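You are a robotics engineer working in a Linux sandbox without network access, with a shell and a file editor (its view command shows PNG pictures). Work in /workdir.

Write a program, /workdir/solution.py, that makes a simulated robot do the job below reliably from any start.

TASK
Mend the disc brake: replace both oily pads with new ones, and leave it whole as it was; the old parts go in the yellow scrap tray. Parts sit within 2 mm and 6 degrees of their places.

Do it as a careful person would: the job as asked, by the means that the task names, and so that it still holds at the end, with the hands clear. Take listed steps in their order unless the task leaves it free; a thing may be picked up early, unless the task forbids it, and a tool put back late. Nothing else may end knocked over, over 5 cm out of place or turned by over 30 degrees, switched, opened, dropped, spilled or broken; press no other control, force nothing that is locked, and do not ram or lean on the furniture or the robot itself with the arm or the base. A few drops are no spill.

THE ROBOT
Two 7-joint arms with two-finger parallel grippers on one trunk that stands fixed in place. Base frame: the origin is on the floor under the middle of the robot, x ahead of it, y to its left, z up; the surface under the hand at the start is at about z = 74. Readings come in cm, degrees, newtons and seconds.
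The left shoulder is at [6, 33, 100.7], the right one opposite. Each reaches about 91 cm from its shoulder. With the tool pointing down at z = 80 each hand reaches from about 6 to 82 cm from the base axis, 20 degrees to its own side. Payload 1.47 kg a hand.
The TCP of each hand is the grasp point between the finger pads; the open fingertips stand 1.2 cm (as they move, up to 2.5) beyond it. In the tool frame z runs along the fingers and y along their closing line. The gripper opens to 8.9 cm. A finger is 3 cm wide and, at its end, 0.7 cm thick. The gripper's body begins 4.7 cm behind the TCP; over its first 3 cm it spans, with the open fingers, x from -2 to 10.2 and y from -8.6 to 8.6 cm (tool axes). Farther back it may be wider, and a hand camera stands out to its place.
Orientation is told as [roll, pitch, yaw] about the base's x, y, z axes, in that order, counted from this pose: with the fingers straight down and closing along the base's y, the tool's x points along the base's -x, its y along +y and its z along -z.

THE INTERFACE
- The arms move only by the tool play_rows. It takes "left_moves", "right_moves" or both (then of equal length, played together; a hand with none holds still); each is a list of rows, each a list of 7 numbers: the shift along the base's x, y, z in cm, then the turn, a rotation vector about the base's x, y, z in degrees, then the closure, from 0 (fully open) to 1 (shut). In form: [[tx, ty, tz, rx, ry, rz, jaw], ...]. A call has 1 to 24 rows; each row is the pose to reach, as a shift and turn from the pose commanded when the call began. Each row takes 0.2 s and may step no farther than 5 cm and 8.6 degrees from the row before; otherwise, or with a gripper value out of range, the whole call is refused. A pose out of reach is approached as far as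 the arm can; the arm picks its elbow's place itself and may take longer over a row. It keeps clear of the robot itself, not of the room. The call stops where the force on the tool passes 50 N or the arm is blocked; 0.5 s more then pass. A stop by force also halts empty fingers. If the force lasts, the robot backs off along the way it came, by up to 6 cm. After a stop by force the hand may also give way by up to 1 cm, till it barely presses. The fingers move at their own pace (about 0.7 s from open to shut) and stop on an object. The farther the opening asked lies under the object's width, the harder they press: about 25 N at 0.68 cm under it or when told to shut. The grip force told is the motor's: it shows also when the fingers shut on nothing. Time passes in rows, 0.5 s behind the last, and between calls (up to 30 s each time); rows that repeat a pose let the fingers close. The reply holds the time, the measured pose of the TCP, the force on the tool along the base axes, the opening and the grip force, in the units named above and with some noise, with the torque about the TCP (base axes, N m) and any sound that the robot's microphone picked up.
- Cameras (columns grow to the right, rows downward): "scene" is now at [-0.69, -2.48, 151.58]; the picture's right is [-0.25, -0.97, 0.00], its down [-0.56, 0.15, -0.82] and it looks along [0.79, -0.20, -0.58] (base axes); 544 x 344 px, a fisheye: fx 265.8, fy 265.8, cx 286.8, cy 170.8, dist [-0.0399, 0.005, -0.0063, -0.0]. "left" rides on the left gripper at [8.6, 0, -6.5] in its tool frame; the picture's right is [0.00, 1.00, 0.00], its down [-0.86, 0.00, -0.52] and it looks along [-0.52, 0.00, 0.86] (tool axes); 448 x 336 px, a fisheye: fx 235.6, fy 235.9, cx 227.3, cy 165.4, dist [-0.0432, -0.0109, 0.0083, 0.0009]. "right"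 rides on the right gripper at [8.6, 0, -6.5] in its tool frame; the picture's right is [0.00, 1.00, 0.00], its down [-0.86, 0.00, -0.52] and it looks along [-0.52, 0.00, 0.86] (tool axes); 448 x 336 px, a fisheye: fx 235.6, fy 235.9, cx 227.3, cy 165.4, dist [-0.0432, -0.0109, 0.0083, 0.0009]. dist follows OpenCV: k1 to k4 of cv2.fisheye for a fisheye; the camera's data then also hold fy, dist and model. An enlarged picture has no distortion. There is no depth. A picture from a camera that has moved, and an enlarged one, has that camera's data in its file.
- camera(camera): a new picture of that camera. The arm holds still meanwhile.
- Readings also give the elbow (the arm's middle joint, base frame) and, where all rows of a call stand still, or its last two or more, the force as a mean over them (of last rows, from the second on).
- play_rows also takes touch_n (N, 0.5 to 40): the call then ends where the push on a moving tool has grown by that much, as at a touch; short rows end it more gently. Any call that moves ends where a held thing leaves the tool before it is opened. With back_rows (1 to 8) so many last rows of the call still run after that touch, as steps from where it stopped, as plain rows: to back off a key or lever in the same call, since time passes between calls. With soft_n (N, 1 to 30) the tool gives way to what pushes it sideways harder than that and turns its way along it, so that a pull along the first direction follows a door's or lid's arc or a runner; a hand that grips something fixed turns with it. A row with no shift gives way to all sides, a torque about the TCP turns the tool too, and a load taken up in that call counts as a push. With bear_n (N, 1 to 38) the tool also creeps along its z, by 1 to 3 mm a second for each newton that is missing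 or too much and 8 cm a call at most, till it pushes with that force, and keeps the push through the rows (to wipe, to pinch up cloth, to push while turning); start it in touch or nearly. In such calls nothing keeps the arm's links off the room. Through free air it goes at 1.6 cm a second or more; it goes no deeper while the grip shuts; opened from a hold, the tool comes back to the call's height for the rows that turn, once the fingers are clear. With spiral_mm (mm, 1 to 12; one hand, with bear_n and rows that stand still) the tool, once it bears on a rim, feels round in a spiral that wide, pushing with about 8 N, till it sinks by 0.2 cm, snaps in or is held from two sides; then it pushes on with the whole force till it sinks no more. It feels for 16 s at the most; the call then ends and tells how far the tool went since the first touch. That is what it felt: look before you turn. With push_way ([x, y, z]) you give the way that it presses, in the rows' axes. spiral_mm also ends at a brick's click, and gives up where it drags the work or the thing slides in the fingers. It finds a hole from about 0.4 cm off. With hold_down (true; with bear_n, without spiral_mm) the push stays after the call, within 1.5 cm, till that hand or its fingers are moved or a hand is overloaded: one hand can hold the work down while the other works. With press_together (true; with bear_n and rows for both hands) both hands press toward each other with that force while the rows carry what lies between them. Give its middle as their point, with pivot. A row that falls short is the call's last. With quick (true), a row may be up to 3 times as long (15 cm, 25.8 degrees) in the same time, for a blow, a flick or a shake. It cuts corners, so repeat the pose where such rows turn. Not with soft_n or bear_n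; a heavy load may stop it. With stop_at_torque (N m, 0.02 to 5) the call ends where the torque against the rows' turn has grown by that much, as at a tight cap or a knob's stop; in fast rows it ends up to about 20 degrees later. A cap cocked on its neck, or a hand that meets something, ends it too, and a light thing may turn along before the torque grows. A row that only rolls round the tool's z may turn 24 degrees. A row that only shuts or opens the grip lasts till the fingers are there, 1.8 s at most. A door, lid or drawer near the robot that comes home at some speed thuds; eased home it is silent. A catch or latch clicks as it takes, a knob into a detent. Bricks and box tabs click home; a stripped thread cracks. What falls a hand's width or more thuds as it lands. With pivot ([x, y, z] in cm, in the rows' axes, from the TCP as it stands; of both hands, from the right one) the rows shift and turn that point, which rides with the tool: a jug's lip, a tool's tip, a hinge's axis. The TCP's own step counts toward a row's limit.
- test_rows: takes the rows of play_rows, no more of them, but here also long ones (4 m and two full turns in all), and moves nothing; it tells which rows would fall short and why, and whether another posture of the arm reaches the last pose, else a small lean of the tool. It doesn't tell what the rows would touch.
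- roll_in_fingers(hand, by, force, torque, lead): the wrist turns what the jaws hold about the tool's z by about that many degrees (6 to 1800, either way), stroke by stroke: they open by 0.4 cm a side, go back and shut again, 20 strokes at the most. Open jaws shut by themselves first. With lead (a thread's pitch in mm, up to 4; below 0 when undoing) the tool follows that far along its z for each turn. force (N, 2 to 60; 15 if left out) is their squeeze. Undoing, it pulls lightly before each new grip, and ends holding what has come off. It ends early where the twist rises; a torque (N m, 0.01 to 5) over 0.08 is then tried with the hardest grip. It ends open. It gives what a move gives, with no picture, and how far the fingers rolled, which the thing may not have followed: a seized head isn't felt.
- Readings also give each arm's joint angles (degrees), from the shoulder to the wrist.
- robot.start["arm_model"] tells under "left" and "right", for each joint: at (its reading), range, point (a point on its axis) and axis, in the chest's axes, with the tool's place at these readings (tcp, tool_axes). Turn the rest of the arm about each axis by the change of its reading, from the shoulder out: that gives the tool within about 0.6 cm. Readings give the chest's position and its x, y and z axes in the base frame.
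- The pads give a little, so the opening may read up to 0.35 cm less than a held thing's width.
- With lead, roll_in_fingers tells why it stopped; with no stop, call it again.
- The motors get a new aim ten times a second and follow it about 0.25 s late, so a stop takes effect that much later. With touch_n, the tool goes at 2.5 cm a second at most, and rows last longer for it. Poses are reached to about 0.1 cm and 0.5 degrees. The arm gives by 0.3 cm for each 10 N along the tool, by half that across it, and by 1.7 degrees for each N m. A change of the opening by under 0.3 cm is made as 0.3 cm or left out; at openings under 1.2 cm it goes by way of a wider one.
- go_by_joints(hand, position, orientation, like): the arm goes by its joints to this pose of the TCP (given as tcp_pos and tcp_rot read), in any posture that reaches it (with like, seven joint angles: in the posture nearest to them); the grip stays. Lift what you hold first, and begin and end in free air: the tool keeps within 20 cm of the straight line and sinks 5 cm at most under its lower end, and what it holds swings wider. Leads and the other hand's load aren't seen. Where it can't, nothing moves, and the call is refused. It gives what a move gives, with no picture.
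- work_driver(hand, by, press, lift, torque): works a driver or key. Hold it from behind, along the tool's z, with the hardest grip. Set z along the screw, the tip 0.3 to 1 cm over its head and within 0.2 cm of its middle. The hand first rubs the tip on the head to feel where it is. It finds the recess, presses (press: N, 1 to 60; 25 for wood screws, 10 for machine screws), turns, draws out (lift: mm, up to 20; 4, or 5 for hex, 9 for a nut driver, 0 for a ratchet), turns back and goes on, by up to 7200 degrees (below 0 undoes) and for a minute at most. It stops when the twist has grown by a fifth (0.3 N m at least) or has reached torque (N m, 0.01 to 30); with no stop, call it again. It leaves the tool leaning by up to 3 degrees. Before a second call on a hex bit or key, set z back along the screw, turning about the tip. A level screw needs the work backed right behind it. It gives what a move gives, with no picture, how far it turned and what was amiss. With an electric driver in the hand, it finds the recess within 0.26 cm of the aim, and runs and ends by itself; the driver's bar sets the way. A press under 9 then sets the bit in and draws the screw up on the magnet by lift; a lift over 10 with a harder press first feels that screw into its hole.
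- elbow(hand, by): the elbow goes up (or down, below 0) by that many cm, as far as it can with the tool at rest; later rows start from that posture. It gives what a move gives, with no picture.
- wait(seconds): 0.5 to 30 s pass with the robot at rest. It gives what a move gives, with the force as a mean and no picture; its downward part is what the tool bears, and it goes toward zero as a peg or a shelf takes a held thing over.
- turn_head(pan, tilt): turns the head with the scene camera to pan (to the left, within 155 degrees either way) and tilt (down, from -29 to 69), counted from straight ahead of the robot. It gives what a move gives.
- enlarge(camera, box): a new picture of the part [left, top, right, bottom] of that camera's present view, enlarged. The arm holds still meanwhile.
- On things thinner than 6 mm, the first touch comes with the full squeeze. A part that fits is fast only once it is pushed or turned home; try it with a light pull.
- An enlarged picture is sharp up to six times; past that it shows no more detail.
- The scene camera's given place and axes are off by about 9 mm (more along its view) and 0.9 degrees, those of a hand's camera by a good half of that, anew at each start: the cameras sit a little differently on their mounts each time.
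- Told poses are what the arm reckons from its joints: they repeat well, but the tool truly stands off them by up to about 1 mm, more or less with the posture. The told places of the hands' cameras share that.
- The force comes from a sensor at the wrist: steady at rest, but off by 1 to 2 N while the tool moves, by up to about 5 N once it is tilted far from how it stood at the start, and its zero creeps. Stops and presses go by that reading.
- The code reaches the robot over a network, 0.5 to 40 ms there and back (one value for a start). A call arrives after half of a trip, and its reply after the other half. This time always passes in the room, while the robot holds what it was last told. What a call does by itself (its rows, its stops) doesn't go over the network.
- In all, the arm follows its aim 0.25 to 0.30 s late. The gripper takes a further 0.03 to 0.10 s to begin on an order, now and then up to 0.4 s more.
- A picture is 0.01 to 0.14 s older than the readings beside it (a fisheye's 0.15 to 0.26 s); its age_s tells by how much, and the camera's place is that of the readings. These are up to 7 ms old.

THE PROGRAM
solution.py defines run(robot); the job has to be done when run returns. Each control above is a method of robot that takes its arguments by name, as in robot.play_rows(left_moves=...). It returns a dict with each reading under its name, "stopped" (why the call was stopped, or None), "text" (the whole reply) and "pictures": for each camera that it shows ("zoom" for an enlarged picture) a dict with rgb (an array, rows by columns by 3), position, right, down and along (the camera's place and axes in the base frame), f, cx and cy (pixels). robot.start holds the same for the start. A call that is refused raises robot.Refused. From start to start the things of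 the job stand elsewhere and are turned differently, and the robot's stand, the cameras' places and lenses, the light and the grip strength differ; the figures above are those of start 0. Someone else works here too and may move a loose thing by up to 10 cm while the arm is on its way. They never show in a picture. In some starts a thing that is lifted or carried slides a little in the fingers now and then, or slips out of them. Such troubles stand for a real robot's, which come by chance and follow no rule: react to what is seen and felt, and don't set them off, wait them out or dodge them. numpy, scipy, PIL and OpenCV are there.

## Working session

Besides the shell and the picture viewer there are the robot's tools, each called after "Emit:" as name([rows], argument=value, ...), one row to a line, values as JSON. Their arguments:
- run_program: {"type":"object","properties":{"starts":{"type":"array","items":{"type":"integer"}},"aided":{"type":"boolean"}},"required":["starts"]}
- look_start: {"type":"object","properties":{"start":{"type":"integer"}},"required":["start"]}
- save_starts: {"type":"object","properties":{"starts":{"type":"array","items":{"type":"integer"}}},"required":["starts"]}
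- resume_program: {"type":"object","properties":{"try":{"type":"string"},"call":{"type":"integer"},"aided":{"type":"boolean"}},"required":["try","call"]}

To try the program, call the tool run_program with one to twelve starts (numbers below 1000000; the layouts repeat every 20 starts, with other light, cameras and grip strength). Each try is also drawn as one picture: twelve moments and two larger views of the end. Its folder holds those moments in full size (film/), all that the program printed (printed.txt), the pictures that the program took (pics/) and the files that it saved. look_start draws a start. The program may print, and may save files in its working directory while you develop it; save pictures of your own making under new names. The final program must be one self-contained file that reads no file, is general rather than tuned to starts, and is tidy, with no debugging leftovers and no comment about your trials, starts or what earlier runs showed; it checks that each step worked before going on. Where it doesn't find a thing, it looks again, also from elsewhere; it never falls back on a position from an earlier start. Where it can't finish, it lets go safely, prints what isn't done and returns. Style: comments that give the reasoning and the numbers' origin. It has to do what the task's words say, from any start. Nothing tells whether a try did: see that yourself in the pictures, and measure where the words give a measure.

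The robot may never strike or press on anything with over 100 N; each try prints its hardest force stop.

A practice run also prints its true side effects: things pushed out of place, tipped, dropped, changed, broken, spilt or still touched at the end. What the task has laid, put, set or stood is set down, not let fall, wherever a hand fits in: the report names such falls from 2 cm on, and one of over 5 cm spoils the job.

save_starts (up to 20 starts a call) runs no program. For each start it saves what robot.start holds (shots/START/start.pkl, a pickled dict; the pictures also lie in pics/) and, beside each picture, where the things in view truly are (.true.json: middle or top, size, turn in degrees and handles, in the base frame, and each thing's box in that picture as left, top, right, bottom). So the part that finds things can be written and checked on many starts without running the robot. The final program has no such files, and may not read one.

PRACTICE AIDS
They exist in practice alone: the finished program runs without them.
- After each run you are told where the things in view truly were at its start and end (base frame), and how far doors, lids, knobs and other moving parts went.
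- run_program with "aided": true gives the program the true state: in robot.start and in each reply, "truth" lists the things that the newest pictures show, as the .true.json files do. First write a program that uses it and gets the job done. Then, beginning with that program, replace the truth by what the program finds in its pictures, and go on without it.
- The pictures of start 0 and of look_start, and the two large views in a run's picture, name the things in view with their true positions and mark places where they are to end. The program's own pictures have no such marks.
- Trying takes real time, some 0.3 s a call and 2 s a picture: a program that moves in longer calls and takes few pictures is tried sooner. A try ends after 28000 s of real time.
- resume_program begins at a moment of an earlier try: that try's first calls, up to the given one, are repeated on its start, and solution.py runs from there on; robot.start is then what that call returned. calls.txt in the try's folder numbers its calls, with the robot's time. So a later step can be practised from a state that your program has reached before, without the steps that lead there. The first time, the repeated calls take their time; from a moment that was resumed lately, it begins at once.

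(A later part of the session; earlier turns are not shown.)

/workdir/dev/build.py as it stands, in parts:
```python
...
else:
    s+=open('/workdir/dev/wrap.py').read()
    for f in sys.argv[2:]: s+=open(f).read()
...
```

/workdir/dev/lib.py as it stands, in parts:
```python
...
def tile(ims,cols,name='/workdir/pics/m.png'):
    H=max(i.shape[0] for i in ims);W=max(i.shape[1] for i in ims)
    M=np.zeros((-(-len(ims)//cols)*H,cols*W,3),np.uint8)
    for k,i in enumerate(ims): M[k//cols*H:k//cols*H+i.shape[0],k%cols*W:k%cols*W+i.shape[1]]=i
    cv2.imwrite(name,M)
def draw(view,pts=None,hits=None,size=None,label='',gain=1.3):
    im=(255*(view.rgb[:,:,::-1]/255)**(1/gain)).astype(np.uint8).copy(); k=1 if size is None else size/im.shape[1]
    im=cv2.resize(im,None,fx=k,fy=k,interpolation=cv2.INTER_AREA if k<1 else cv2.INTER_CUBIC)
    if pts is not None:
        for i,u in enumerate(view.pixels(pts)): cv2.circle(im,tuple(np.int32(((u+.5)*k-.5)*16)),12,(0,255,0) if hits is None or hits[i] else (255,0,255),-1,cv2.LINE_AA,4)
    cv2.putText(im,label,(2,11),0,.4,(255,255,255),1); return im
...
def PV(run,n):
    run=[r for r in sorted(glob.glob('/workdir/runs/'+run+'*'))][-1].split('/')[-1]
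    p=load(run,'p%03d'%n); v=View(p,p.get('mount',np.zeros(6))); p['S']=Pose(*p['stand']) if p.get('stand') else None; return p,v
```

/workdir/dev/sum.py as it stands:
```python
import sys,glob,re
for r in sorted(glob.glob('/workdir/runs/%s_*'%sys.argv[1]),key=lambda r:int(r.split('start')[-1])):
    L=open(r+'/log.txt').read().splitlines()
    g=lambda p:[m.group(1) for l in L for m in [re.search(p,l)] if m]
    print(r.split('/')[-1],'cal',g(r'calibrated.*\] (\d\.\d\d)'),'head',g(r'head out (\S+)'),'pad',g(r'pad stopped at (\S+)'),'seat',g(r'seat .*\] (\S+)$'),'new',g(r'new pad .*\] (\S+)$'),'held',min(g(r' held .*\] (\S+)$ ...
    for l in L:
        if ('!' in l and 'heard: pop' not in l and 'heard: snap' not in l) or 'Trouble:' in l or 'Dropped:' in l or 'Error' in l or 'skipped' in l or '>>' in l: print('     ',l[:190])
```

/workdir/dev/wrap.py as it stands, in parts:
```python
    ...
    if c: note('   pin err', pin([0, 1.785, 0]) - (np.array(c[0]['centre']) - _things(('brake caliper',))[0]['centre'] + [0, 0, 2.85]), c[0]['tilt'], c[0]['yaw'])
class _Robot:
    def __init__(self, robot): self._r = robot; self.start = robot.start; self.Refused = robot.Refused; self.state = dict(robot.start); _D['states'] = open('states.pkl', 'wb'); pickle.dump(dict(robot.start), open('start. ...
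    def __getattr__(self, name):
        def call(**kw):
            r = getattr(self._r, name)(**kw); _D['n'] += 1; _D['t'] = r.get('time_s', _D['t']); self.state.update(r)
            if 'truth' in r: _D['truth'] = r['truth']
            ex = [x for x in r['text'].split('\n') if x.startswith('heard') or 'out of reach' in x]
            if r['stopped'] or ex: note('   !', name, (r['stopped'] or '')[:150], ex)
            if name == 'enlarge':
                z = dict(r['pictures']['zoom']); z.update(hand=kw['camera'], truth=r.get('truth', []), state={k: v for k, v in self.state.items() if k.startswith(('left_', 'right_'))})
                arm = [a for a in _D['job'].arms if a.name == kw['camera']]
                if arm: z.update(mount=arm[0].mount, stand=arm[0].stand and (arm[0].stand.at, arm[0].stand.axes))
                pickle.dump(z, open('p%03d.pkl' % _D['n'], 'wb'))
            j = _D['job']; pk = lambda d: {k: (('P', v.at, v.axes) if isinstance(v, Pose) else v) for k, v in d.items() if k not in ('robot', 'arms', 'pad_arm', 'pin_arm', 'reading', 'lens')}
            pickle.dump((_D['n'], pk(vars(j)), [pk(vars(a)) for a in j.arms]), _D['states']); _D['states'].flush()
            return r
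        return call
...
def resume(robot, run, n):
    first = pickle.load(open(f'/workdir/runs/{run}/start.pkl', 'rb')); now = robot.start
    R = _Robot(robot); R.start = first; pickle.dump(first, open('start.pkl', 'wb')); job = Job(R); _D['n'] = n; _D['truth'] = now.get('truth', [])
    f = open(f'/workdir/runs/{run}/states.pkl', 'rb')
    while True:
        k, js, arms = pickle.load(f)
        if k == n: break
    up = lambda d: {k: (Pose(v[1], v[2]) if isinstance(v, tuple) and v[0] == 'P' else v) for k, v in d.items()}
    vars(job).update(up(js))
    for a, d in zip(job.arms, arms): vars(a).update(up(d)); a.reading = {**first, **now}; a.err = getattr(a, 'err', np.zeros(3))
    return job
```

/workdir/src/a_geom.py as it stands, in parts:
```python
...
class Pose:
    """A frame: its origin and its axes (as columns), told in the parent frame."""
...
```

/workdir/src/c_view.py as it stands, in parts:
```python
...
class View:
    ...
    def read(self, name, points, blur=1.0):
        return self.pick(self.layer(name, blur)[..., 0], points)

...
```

Emit:
run_program(starts=[0,3,5,12], aided=true)

```text
start 0: the program crashed; ended at 351 s after 260 calls; force stops 0; side effects: brake pin is still touched; picture: runs/024_start0/film.png
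truly, at the start (base frame, cm): new silver pad middle [45.5, 19.0, 77.3], turned -90.0 degrees; new silver pad middle [45.5, 13.0, 77.3], turned 90.0 degrees; pad pin middle [45.5, 1.7, 82.3], turned 0.0 degrees; oily pad middle [45.5, 2.5, 81.9], turned -90.0 degrees; oily pad middle [45.5, 1.5, 81.9], turned 90.0 degrees; scrap tray top [44.5, -14.5, 75.3], turned -90.0 degrees; yellow scrap tray middle [44.5, -14.5, 75.9], turned -90.0 degrees; brake caliper middle [45.5, 2.0, 78.8], turned -90.0 degrees; brake board middle [43.5, 2.0, 75.1], turned -90.0 degrees; brake leaflet middle [68.6, 2.9, 87.3], turned -89.0 degrees; green lead middle [58.7, -41.0, 74.3]
truly, at the end (base frame, cm): new silver pad middle [45.5, 19.0, 77.3], turned -90.0 degrees; new silver pad middle [45.5, 13.0, 77.3], turned 90.0 degrees; pad pin middle [37.2, -28.1, 83.0], turned 0.0 degrees; oily pad middle [44.7, -16.9, 76.1], turned -90.0 degrees; oily pad middle [44.6, -17.3, 75.6], turned -90.0 degrees; scrap tray top [44.6, -14.5, 75.3], turned -90.0 degrees; brake caliper middle [45.7, 1.9, 78.8], turned -90.0 degrees; brake board middle [43.5, 2.0, 75.1], turned -90.0 degrees; yellow scrap tray middle [44.6, -14.5, 75.9], turned -90.0 degrees; brake leaflet middle [68.6, 2.9, 87.3], turned -89.0 degrees; green lead middle [58.7, -41.0, 74.3]; red lead middle [58.7, -53.4, 74.3]; green plug middle [70.2, -38.0, 74.6], turned -90.0 degrees; green plug middle [70.2, -44.0, 74.6], turned -90.0 degrees; red plug middle [70.2, -50.4, 74.6], turned -90.0 degrees; yellow lead middle [58.7, -65.8, 74.3]
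Traceback (most recent call last):
  File "solution.py", line 1396, in run
    t = _time.process_time(); _run(_Robot(robot)); note('end; cpu %.0f' % (_time.process_time() - t))
                              ~~~~^^^^^^^^^^^^^^^
  File "solution.py", line 1346, in run
    steps[0][1]()
    ~~~~~~~~~~~^^
  File "solution.py", line 1305, in fit_new_pad
    if not (attempt and self.take_loose_pad("new") or self.take_standing_pad() or self.take_loose_pad("new")):
                                                      ~~~~~~~~~~~~~~~~~~~~~~^^
  File "solution.py", line 1090, in take_standing_pad
    if self.take_upright_pad(pad, pad_grasp(-fins, 1.0 if self.occupied else 0.0)):
       ~~~~~~~~~~~~~~~~~~~~~^^^^^^^^^^^^^^^^^^^^^^^^^^^^^^^^^^^^^^^^^^^^^^^^^^^^^^
  File "solution.py", line 1042, in take_upright_pad
    arm.move(goal.nudged([0, 0, -3.5, 0, 0, 0]), within=0.15)
    ~~~~~~~~^^^^^^^^^^^^^^^^^^^^^^^^^^^^^^^^^^^^^^^^^^^^^^^^^
  File "solution.py", line 576, in move
    self.towards(goal, step)
    ~~~~~~~~~~~~^^^^^^^^^^^^
  File "solution.py", line 571, in towards
    self.shift(goal.at - self.pose.at, rotvec(goal.axes @ self.pose.axes.T), step, **options)
    ~~~~~~~~~~^^^^^^^^^^^^^^^^^^^^^^^^^^^^^^^^^^^^^^^^^^^^^^^^^^^^^^^^^^^^^^^^^^^^^^^^^^^^^^^
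  File "solution.py", line 565, in shift
    stopped = self.call("play_rows", **{self.name + "_moves": rows}, **options)["stopped"]
              ~~~~~~~~~^^^^^^^^^^^^^^^^^^^^^^^^^^^^^^^^^^^^^^^^^^^^^^^^^^^^^^^^
  File "solution.py", line 553, in call
    reply = getattr(self.robot, control)(**arguments)
  File "solution.py", line 1420, in call
    if not arm.load: I[arm.name] = None; return plain(**kw)
                                                ~~~~~^^^^^^
  File "solution.py", line 1388, in call
    pickle.dump((_D['n'], pk(vars(j)), [pk(vars(a)) for a in j.arms]), _D['states']); _D['states'].flush()
    ~~~~~~~~~~~^^^^^^^^^^^^^^^^^^^^^^^^^^^^^^^^^^^^^^^^^^^^^^^^^^^^^^^^^^^^^^^^^^^^^
_pickle.PicklingError: Can't pickle <class '<run_path>.Pose'>: import of module '<run_path>' failed

start 3: the program crashed; ended at 304 s after 225 calls; force stops 0; side effects: brake pin is still touched; picture: runs/024_start3/film.png
truly, at the start (base frame, cm): new silver pad middle [50.5, 19.0, 77.3], turned -90.0 degrees; new silver pad middle [50.5, 13.0, 77.3], turned 90.0 degrees; pad pin middle [50.5, 1.7, 82.3], turned 0.0 degrees; oily pad middle [50.5, 2.5, 81.9], turned -90.0 degrees; oily pad middle [50.5, 1.5, 81.9], turned 90.0 degrees; scrap tray top [49.5, -14.5, 75.3], turned -90.0 degrees; yellow scrap tray middle [49.5, -14.5, 75.9], turned -90.0 degrees; brake caliper middle [50.5, 2.0, 78.8], turned -90.0 degrees; brake board middle [48.5, 2.0, 75.1], turned -90.0 degrees; green lead middle [63.7, -41.0, 74.3]; brake leaflet middle [74.8, 4.6, 87.3], turned -83.0 degrees
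truly, at the end (base frame, cm): new silver pad middle [50.5, 19.0, 77.3], turned -90.0 degrees; new silver pad middle [50.5, 13.0, 77.3], turned 90.0 degrees; pad pin middle [42.4, -28.1, 83.0], turned 0.0 degrees; oily pad middle [49.5, -12.2, 75.6], turned -92.0 degrees; oily pad middle [49.0, -17.2, 75.6], turned -91.0 degrees; scrap tray top [49.5, -14.4, 75.3], turned -90.0 degrees; brake caliper middle [50.6, 1.9, 78.8], turned -91.0 degrees; brake board middle [48.6, 2.0, 75.1], turned -90.0 degrees; yellow scrap tray middle [49.5, -14.4, 75.9], turned -90.0 degrees; brake leaflet middle [74.8, 4.6, 87.3], turned -83.0 degrees; green lead middle [63.7, -41.0, 74.3]; red lead middle [63.7, -53.4, 74.3]; green plug middle [75.2, -38.0, 74.6], turned -90.0 degrees; green plug middle [75.2, -44.0, 74.6], turned -90.0 degrees; red plug middle [75.2, -50.4, 74.6], turned -90.0 degrees; yellow lead middle [63.7, -65.8, 74.3]
Traceback (most recent call last):
  File "solution.py", line 1396, in run
    t = _time.process_time(); _run(_Robot(robot)); note('end; cpu %.0f' % (_time.process_time() - t))
                              ~~~~^^^^^^^^^^^^^^^
  File "solution.py", line 1346, in run
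    steps[0][1]()
    ~~~~~~~~~~~^^
  File "solution.py", line 1305, in fit_new_pad
    if not (attempt and self.take_loose_pad("new") or self.take_standing_pad() or self.take_loose_pad("new")):
                                                      ~~~~~~~~~~~~~~~~~~~~~~^^
  File "solution.py", line 1090, in take_standing_pad
    if self.take_upright_pad(pad, pad_grasp(-fins, 1.0 if self.occupied else 0.0)):
       ~~~~~~~~~~~~~~~~~~~~~^^^^^^^^^^^^^^^^^^^^^^^^^^^^^^^^^^^^^^^^^^^^^^^^^^^^^^
  File "solution.py", line 1042, in take_upright_pad
    arm.move(goal.nudged([0, 0, -3.5, 0, 0, 0]), within=0.15)
    ~~~~~~~~^^^^^^^^^^^^^^^^^^^^^^^^^^^^^^^^^^^^^^^^^^^^^^^^^
  File "solution.py", line 576, in move
    self.towards(goal, step)
    ~~~~~~~~~~~~^^^^^^^^^^^^
  File "solution.py", line 571, in towards
    self.shift(goal.at - self.pose.at, rotvec(goal.axes @ self.pose.axes.T), step, **options)
    ~~~~~~~~~~^^^^^^^^^^^^^^^^^^^^^^^^^^^^^^^^^^^^^^^^^^^^^^^^^^^^^^^^^^^^^^^^^^^^^^^^^^^^^^^
  File "solution.py", line 565, in shift
    stopped = self.call("play_rows", **{self.name + "_moves": rows}, **options)["stopped"]
              ~~~~~~~~~^^^^^^^^^^^^^^^^^^^^^^^^^^^^^^^^^^^^^^^^^^^^^^^^^^^^^^^^
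  File "solution.py", line 553, in call
    reply = getattr(self.robot, control)(**arguments)
  File "solution.py", line 1420, in call
    if not arm.load: I[arm.name] = None; return plain(**kw)
                                                ~~~~~^^^^^^
  File "solution.py", line 1388, in call
    pickle.dump((_D['n'], pk(vars(j)), [pk(vars(a)) for a in j.arms]), _D['states']); _D['states'].flush()
    ~~~~~~~~~~~^^^^^^^^^^^^^^^^^^^^^^^^^^^^^^^^^^^^^^^^^^^^^^^^^^^^^^^^^^^^^^^^^^^^^
_pickle.PicklingError: Can't pickle <class '<run_path>.Pose'>: import of module '<run_path>' failed

start 5: the program crashed; ended at 177 s after 156 calls; force stops 0; side effects: brake pin is still touched; picture: runs/024_start5/film.png
truly, at the start (base frame, cm): new silver pad middle [45.5, 19.0, 77.3], turned -90.0 degrees; new silver pad middle [45.5, 13.0, 77.3], turned 90.0 degrees; pad pin middle [45.5, 1.7, 82.3], turned 0.0 degrees; oily pad middle [45.5, 2.5, 81.9], turned -90.0 degrees; oily pad middle [45.5, 1.5, 81.9], turned 90.0 degrees; scrap tray top [44.5, -14.5, 75.3], turned -90.0 degrees; brake caliper middle [45.5, 2.0, 78.8], turned -90.0 degrees; yellow scrap tray middle [44.5, -14.5, 75.9], turned -90.0 degrees; brake board middle [43.5, 2.0, 75.1], turned -90.0 degrees; brake leaflet middle [68.6, 4.9, 87.3], turned -87.0 degrees; green lead middle [58.7, -41.0, 74.3]
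truly, at the end (base frame, cm): new silver pad middle [45.5, 19.0, 77.3], turned -90.0 degrees; new silver pad middle [45.5, 13.0, 77.3], turned 90.0 degrees; pad pin middle [36.5, -28.3, 83.0], turned -2.0 degrees; oily pad middle [44.4, -12.0, 75.6], turned -89.0 degrees; oily pad middle [44.7, -17.3, 75.6], turned -90.0 degrees; scrap tray top [44.6, -14.5, 75.3], turned -90.0 degrees; brake caliper middle [45.5, 1.6, 78.8], turned -92.0 degrees; brake board middle [43.5, 2.0, 75.1], turned -90.0 degrees; yellow scrap tray middle [44.6, -14.5, 75.9], turned -90.0 degrees; brake leaflet middle [68.6, 4.9, 87.3], turned -87.0 degrees; green lead middle [58.7, -41.0, 74.3]; red lead middle [58.7, -53.4, 74.3]; green plug middle [70.2, -38.0, 74.6], turned -90.0 degrees; green plug middle [70.2, -44.0, 74.6], turned -90.0 degrees; red plug middle [70.2, -50.4, 74.6], turned -90.0 degrees; yellow lead middle [58.7, -65.8, 74.3]
Traceback (most recent call last):
  File "solution.py", line 1396, in run
    t = _time.process_time(); _run(_Robot(robot)); note('end; cpu %.0f' % (_time.process_time() - t))
                              ~~~~^^^^^^^^^^^^^^^
  File "solution.py", line 1346, in run
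    steps[0][1]()
    ~~~~~~~~~~~^^
  File "solution.py", line 1305, in fit_new_pad
    if not (attempt and self.take_loose_pad("new") or self.take_standing_pad() or self.take_loose_pad("new")):
                                                      ~~~~~~~~~~~~~~~~~~~~~~^^
  File "solution.py", line 1090, in take_standing_pad
    if self.take_upright_pad(pad, pad_grasp(-fins, 1.0 if self.occupied else 0.0)):
       ~~~~~~~~~~~~~~~~~~~~~^^^^^^^^^^^^^^^^^^^^^^^^^^^^^^^^^^^^^^^^^^^^^^^^^^^^^^
  File "solution.py", line 1042, in take_upright_pad
    arm.move(goal.nudged([0, 0, -3.5, 0, 0, 0]), within=0.15)
    ~~~~~~~~^^^^^^^^^^^^^^^^^^^^^^^^^^^^^^^^^^^^^^^^^^^^^^^^^
  File "solution.py", line 576, in move
    self.towards(goal, step)
    ~~~~~~~~~~~~^^^^^^^^^^^^
  File "solution.py", line 571, in towards
    self.shift(goal.at - self.pose.at, rotvec(goal.axes @ self.pose.axes.T), step, **options)
    ~~~~~~~~~~^^^^^^^^^^^^^^^^^^^^^^^^^^^^^^^^^^^^^^^^^^^^^^^^^^^^^^^^^^^^^^^^^^^^^^^^^^^^^^^
  File "solution.py", line 565, in shift
    stopped = self.call("play_rows", **{self.name + "_moves": rows}, **options)["stopped"]
              ~~~~~~~~~^^^^^^^^^^^^^^^^^^^^^^^^^^^^^^^^^^^^^^^^^^^^^^^^^^^^^^^^
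  File "solution.py", line 553, in call
    reply = getattr(self.robot, control)(**arguments)
  File "solution.py", line 1420, in call
    if not arm.load: I[arm.name] = None; return plain(**kw)
                                                ~~~~~^^^^^^
  File "solution.py", line 1388, in call
    pickle.dump((_D['n'], pk(vars(j)), [pk(vars(a)) for a in j.arms]), _D['states']); _D['states'].flush()
    ~~~~~~~~~~~^^^^^^^^^^^^^^^^^^^^^^^^^^^^^^^^^^^^^^^^^^^^^^^^^^^^^^^^^^^^^^^^^^^^^
_pickle.PicklingError: Can't pickle <class '<run_path>.Pose'>: import of module '<run_path>' failed

start 12: the program ran to its end; ended at 169 s after 133 calls; force stops 0; side effects: oily pad right is still touched; brake pin is still touched; oily pad right was dropped, not set down; picture: runs/024_start12/film.png
truly, at the start (base frame, cm): new silver pad middle [55.5, 14.0, 77.3], turned -90.0 degrees; new silver pad middle [55.5, 8.0, 77.3], turned 90.0 degrees; pad pin middle [55.5, -3.3, 82.3], turned 0.0 degrees; oily pad middle [55.5, -2.5, 81.9], turned -90.0 degrees; oily pad middle [55.5, -3.5, 81.9], turned 90.0 degrees; scrap tray top [54.5, -19.5, 75.3], turned -90.0 degrees; yellow scrap tray middle [54.5, -19.5, 75.9], turned -90.0 degrees; brake caliper middle [55.5, -3.0, 78.8], turned -90.0 degrees; brake board middle [53.5, -3.0, 75.1], turned -90.0 degrees
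truly, at the end (base frame, cm): new silver pad middle [55.6, 14.0, 77.3], turned -90.0 degrees; new silver pad middle [55.6, 8.0, 77.3], turned 90.0 degrees; pad pin middle [47.6, -33.2, 90.8], turned 0.0 degrees; oily pad middle [55.7, -2.6, 81.9], turned -90.0 degrees; oily pad middle [54.7, -13.6, 94.9], turned -90.0 degrees; scrap tray top [54.6, -19.5, 75.3], turned -90.0 degrees; brake caliper middle [55.7, -3.1, 78.8], turned -90.0 degrees; yellow scrap tray middle [54.6, -19.5, 75.9], turned -90.0 degrees; brake board middle [53.6, -3.0, 75.1], turned -90.0 degrees; green lead middle [68.7, -46.0, 74.3]; brake leaflet middle [79.2, 1.3, 87.3], turned -93.0 degrees; red lead middle [68.7, -58.4, 74.3]; green plug middle [80.2, -43.0, 74.6], turned -90.0 degrees; green plug middle [80.2, -49.0, 74.6], turned -90.0 degrees; red plug middle [80.2, -55.4, 74.6], turned -90.0 degrees; yellow lead middle [68.7, -70.8, 74.3]
Stopped because the pad in the hand can't be made out. Not done: scrap the old pads; fit the first new pad; fit the second new pad; put the pin back; press the pin home.
```

```bash
cd /workdir; python3 dev/sum.py 024
```

```text
024_start0 cal ['0.92'] head ['-0.04', '1.08'] pad [] seat ['0.70', '0.87', '0.44', '0.82', '0.39', '0.22'] new ['0.88'] held 0.59 pin [] tip [] 259 349.5    pad err [ 0.14 -0.08  0.  ]
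      123 135.9 >> INJECT old
      124 137.6    ! play_rows  ['heard: thud']
      125 139.7 >> dropped old [-0.38 -5.81 15.5 ]
      141 154.3 >> loose oily [-0.16 -0.85  2.68] foot [0.   0.38 0.93] fins -0.4 0.36
      147 169.9 >> loose oily [-0.29 -0.73  4.88] foot [ 0.02 -0.02 -1.  ] fins 0.0 0.35
      153 184.7 >> loose oily [-9.74 -4.13 -0.76] foot [-0.98 -0.2   0.08] fins 1.0 0.82
      153 184.7 >> plan body bite 1.00 swing 94 head [-3.09 -0.    1.89] z [-0.  0. -1.] x [-0.98 -0.19  0.  ]
      161 209.0 >> lowered to 0.24 [1.  0.3 4. ]
      200 245.2 >> loose oily [-0.19 -0.76  2.55] foot [-0.01  0.38  0.93] fins -0.4 0.35
      206 257.9 >> loose oily [-0.1  -0.28  2.47] foot [0.02 0.11 0.99] fins 0.1 0.38
      212 271.4 >> loose oily [ -0.9  -18.7   -0.13] foot [ 0.03 -1.    0.06] fins 1.0 0.83
      230 295.1 >> loose oily [-0.19 11.55 -2.48] foot [-0.    0.15  0.99] fins 0.2 0.39
      236 308.0 >> loose oily [-0.29 11.61 -2.61] foot [-0.02 -0.16  0.99] fins -0.2 0.39
      242 320.5 >> loose oily [-0.27 17.1  -2.22] foot [-0.01  0.01  1.  ] fins 0.0 0.36
      248 333.5 >> loose oily [-0.33 16.85 -1.93] foot [ 0.04 -0.11  0.99] fins 0.1 0.39
024_start3 cal ['0.89', '0.92'] head ['-0.06', '0.98'] pad [] seat ['0.73', '0.87', '0.34', '0.85', '0.39', '0.18'] new ['0.92'] held 0.74 pin [] tip [] 224 302.3    pad err [-0.02 -0.16 -0.17]
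       93 107.7 >> INJECT old
       94 109.3    ! play_rows  ['heard: thud']
       95 110.6 >> dropped old [ -2.56 -11.58  15.46]
      111 126.3 >> loose oily [ -1.94 -10.09   0.23] foot [-0.01  0.79 -0.61] fins -0.8 0.64
      111 126.3 >> plan head bite 0.95 swing 53 head [0.   0.   1.72] z [-0.  0. -1.] x [0. 1. 0.]
      119 155.4 >> lowered to 0.20 [-1.  -0.2  3.1]
      129 168.1 >> INJECT old
      131 171.6 >> dropped old [ -1.12 -15.43   4.49]
      154 193.2 >> loose oily [0.05 0.42 5.89] foot [-0.01 -0.02 -1.  ] fins -0.0 0.63
      166 213.0 >> loose oily [-0.21 -0.28  9.08] foot [ 0.1  -0.13  0.99] fins 0.1 0.43
      172 226.3 >> loose oily [0.18 0.22 6.34] foot [-0.04 -0.11 -0.99] fins -0.1 0.49
      178 240.3 >> loose oily [-0.12 17.4  -1.52] foot [-0.03 -0.15  0.99] fins -0.2 0.36
      184 253.7 >> loose oily [-0.2  17.69 -0.79] foot [-0.04  0.11  0.99] fins 0.1 0.36
024_start5 cal ['0.91', '0.90'] head ['0.04', '0.70', '1.20'] pad [] seat ['0.77', '0.85', '0.48', '0.90', '0.50', '0.21'] new ['0.89'] held 0.61 pin [] tip [] 155 175.6    pad err [-0.08 -0.13 -0.2 ]
024_start12 cal ['0.92', '0.92'] head ['-0.04', '1.08'] pad [] seat ['0.83', '0.87'] new [] held 0.46 pin [] tip [] 133 168.6 end; cpu 19
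       97 113.7 >> INJECT old
       98 115.1    ! play_rows  ['heard: thud']
       99 116.4 >> dropped old [ -0.89 -14.77  10.84]
      116 131.3 >> loose oily [ -1.04 -10.57   0.72] foot [-0.   -0.71  0.71] fins 0.7 0.56
      116 131.3 >> plan head bite 0.85 swing 135 head [ 0.5  -0.    1.53] z [-0.  0. -1.] x [-0.01 -1.    0.  ]
      124 157.4 >> lowered to 0.20 [0.8 0.3 2.8]
      <run_path>.Trouble: the pad in the hand can't be made out
```

```bash
cd /workdir; python3 - <<'E'
p='dev/wrap.py'; s=open(p).read()
s=s.replace("pk = lambda d: {k: (('P', v.at, v.axes) if isinstance(v, Pose) else v) for k, v in d.items()","pk = lambda d: {k: _pack(v) for k, v in d.items()")
s=s.replace("up = lambda d: {k: (Pose(v[1], v[2]) if isinstance(v, tuple) and v[0] == 'P' else v) for k, v in d.items()}","up = lambda d: {k: _unpack(v) for k, v in d.items()}")
s=s.replace("class _Robot:","""def _pack(v): return ('P', v.at, v.axes) if isinstance(v, Pose) else [_pack(x) for x in v] if isinstance(v, list) else v
def _unpack(v): return Pose(v[1], v[2]) if isinstance(v, tuple) and isinstance(v[0], str) else [_unpack(x) for x in v] if isinstance(v, list) else v
class _Robot:""")
open(p,'w').write(s)
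E
grep -hE " held |seat |laid" runs/024_*/log.txt | cut -c1-150
cat > dev/show.py <<'E'
exec(open('/workdir/dev/lib.py').read())
ims=[]
for a in sys.argv[3:]:
    r,ns=a.split(':')
    for n in ns.split(','): ims.append(draw(PV(r,int(n))[1],size=int(sys.argv[2]),label=r[4:]+' '+n,gain=1.5))
tile(ims,int(sys.argv[1]))
E

```

```text
 88 100.3 seat -1 [ 0.01  0.01 -0.02] [ 0.71  0.25 -0.24] 0.70
 88 100.3 seat 1 [-0.01 -0.04 -0.01] [-0.93  0.18 -0.02] 0.87
 98 110.6 held [-0.98 -0.11  0.62] swing -1 [-0.85 -0.45  0.18] 0.61
104 117.1 laid from 0.02 45
117 127.6 seat -1 [ 0.07  0.07 -0.35] [-4.54  2.81 -0.68] 0.44
117 127.6 seat 1 [-0.04 -0.07 -0.04] [-2.22  1.05  0.32] 0.82
165 214.2 held [-3.29  0.02  2.41] swing 93 [-1.35  0.22 -0.33] 0.59
173 221.5 held [-3.2 -0.1  2.4] swing 94 [ 0.3  -0.14 -0.22] 0.70
177 226.2 laid from 0.34 15
254 345.7 seat -1 [ 0.02  0.1  -0.21] [-4.44  2.96 -0.82] 0.39
254 345.7 seat 1 [ 0.04  0.09 -0.03] [-1.65 -0.65 -0.36] 0.22
 89 105.4 seat -1 [-0.01 -0.14  0.05] [-5.12  0.88 -0.53] 0.83
 89 105.4 seat 1 [-0.02 -0.02 -0.03] [-0.19  0.52  0.25] 0.87
128 162.3 held [ 0.56 -0.15  2.35] swing 141 [ 5.55  0.08 -0.49] 0.46
130 163.6 held [ 1.19 -0.03  2.11] swing -176 [48.68 -0.64 -0.25] 0.46
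 88 100.5 seat -1 [ 0.01 -0.13 -0.06] [-3.76  0.37 -0.09] 0.73
 88 100.5 seat 1 [-0.05 -0.09 -0.08] [-2.59  1.14  0.36] 0.87
123 160.1 held [-0.03  0.03  2.  ] swing 57 [-4.41  0.1   0.03] 0.89
190 266.5 seat -1 [ 0.12  0.01 -0.27] [-3.25 -0.55  0.52] 0.34
190 266.5 seat 1 [-0.03 -0.08 -0.08] [-2.93  0.4   0.13] 0.85
201 278.4 held [-0.05  0.    0.73] swing -1 [0.53 0.59 0.35] 0.74
206 284.2 laid from 0.20 45
219 296.9 seat -1 [-0.16 -0.27 -0.04] [-1.34  2.2  -1.09] 0.39
219 296.9 seat 1 [-0.11  0.11 -0.08] [-0.34  0.41  0.82] 0.18
 94 111.3 seat -1 [-0.05 -0.07  0.05] [-2.8   1.5  -0.32] 0.77
 94 111.3 seat 1 [ 0.02 -0.08 -0.05] [-1.65 -0.2   0.05] 0.85
104 122.5 held [-1.07  0.11  0.7 ] swing -0 [-0.17  0.11 -0.41] 0.61
110 129.4 laid from -0.03 45
123 142.1 seat -1 [-0.17  0.12 -0.17] [-1.93 -1.17  0.08] 0.48
123 142.1 seat 1 [ 0.02 -0.12 -0.03] [-3.29 -0.35  0.06] 0.90
135 155.4 held [-0.01  0.13  0.71] swing -1 [ 0.61 -0.41  0.14] 0.69
137 158.4 laid from 0.58 45
150 171.4 seat -1 [-0.1   0.09 -0.18] [-2.79 -1.36 -0.02] 0.50
150 171.4 seat 1 [-0.04 -0.25 -0.22] [ 1.3  -0.13  0.74] 0.21
```

```bash
cd /workdir; python3 dev/show.py 4 390 024_start12:128,130 024_start0:98,165,117,254 024_start5:104,135,123,150 024_start3:123,201; grep -v creep runs/024_start5/log.txt | sed -n '/== scrap/,$p' | cut -c1-160; grep -v creep runs/024_start12/log.txt | sed -n '/>> plan/,$p' | cut -c1-160 | head -12
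```

```text
 89 107.1 == scrap the old pads
 93 111.3 brake stand score 1.00 [1. 1. 1. 1.]
 93 111.3    stand err left [-0.09  0.02 -0.23] yaw -2.1 (-92) [45.5, 1.5, 78.8]
 94 111.3 seat -1 [-0.05 -0.07  0.05] [-2.8   1.5  -0.32] 0.77
 94 111.3 seat 1 [ 0.02 -0.08 -0.05] [-1.65 -0.2   0.05] 0.85
 97 116.2 grip left 4.15 [0.2 0.1 0.6]
101 120.4 scrap tray score 1.00 [1.   0.75 0.79 1.  ]
102 120.4 tray [ 44.54 -14.71  76.66] [0.   0.02]
104 122.5 held [-1.07  0.11  0.7 ] swing -0 [-0.17  0.11 -0.41] 0.61
104 122.5    pad err [-0.06  0.   -0.19] rel [ 0.03 -0.01  0.04] oily pad 45 90.0
110 129.4 laid from -0.03 45
117 137.1 scrap tray score 1.00 [1.   0.54 0.88 1.  ]
118 137.1 tray [ 44.55 -14.7   76.66] [14.09  0.02]
122 142.1 brake stand score 1.00 [1. 1. 1. 1.]
122 142.1    stand err left [-0.11  0.03 -0.22] yaw -2.1 (-92) [45.5, 1.5, 78.8]
123 142.1 seat -1 [-0.17  0.12 -0.17] [-1.93 -1.17  0.08] 0.48
123 142.1 seat 1 [ 0.02 -0.12 -0.03] [-3.29 -0.35  0.06] 0.90
128 148.8 grip left 4.15 [2.6 0.  0.6]
132 153.3 scrap tray score 1.00 [0.54 0.17 0.71 1.  ]
133 153.3 tray [ 44.42 -14.66  76.68] [14.05  0.  ]
135 155.4 held [-0.01  0.13  0.71] swing -1 [ 0.61 -0.41  0.14] 0.69
135 155.4    pad err [-0.1  -0.04 -0.28] rel [ 0.01 -0.07 -0.06] oily pad 45 -90.0
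137 158.4 laid from 0.58 45
144 166.3 scrap tray score 1.00 [1.   0.5  0.75 1.  ]
145 166.3 tray [ 44.56 -14.69  76.67] [13.8  13.91]
149 171.4 brake stand score 1.00 [1. 1. 1. 1.]
149 171.4    stand err left [-0.12 -0.1  -0.21] yaw -2.0 (-92) [45.5, 1.6, 78.8]
150 171.4 seat -1 [-0.1   0.09 -0.18] [-2.79 -1.36 -0.02] 0.50
150 171.4 seat 1 [-0.04 -0.25 -0.22] [ 1.3  -0.13  0.74] 0.21
150 171.4 == fit the first new pad
153 174.1 spots [[-0.5, 17.6, 0.0], [-0.1, 11.6, 0.0]]
155 175.6 standing [0.63, 0.55, 0.49, 0.48, 0.55, 0.54, 0.43, 0.37]
155 175.6 new pad [-0.36 11.43  1.81] 0.89
155 175.6    pad err [-0.08 -0.13 -0.2 ] rel [ 0.04 -0.03  0.02] new silver pad 1 90.0
116 131.3 >> plan head bite 0.85 swing 135 head [ 0.5  -0.    1.53] z [-0.  0. -1.] x [-0.01 -1.    0.  ]
124 157.4 >> lowered to 0.20 [0.8 0.3 2.8]
125 158.8 grip left 4.2 [-2.3  2.4  6.6]
128 162.3 held [ 0.56 -0.15  2.35] swing 141 [ 5.55  0.08 -0.49] 0.46
128 162.3    pad err [ 0.08  0.09 -0.3 ] rel [ 0.02  0.07 -0.32] oily pad 135 -90.0
130 163.6 held [ 1.19 -0.03  2.11] swing -176 [48.68 -0.64 -0.25] 0.46
130 163.6    pad err [-0.02  0.7   0.21] rel [-0.09  0.68  0.19] oily pad 135 -90.0
131 166.1 Traceback (most recent call last):
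  File "solution.py", line 1346, in run
    steps[0][1]()
    ~~~~~~~~~~~^^
  File "solution.py", line 1254, in scrap_old_pads
```

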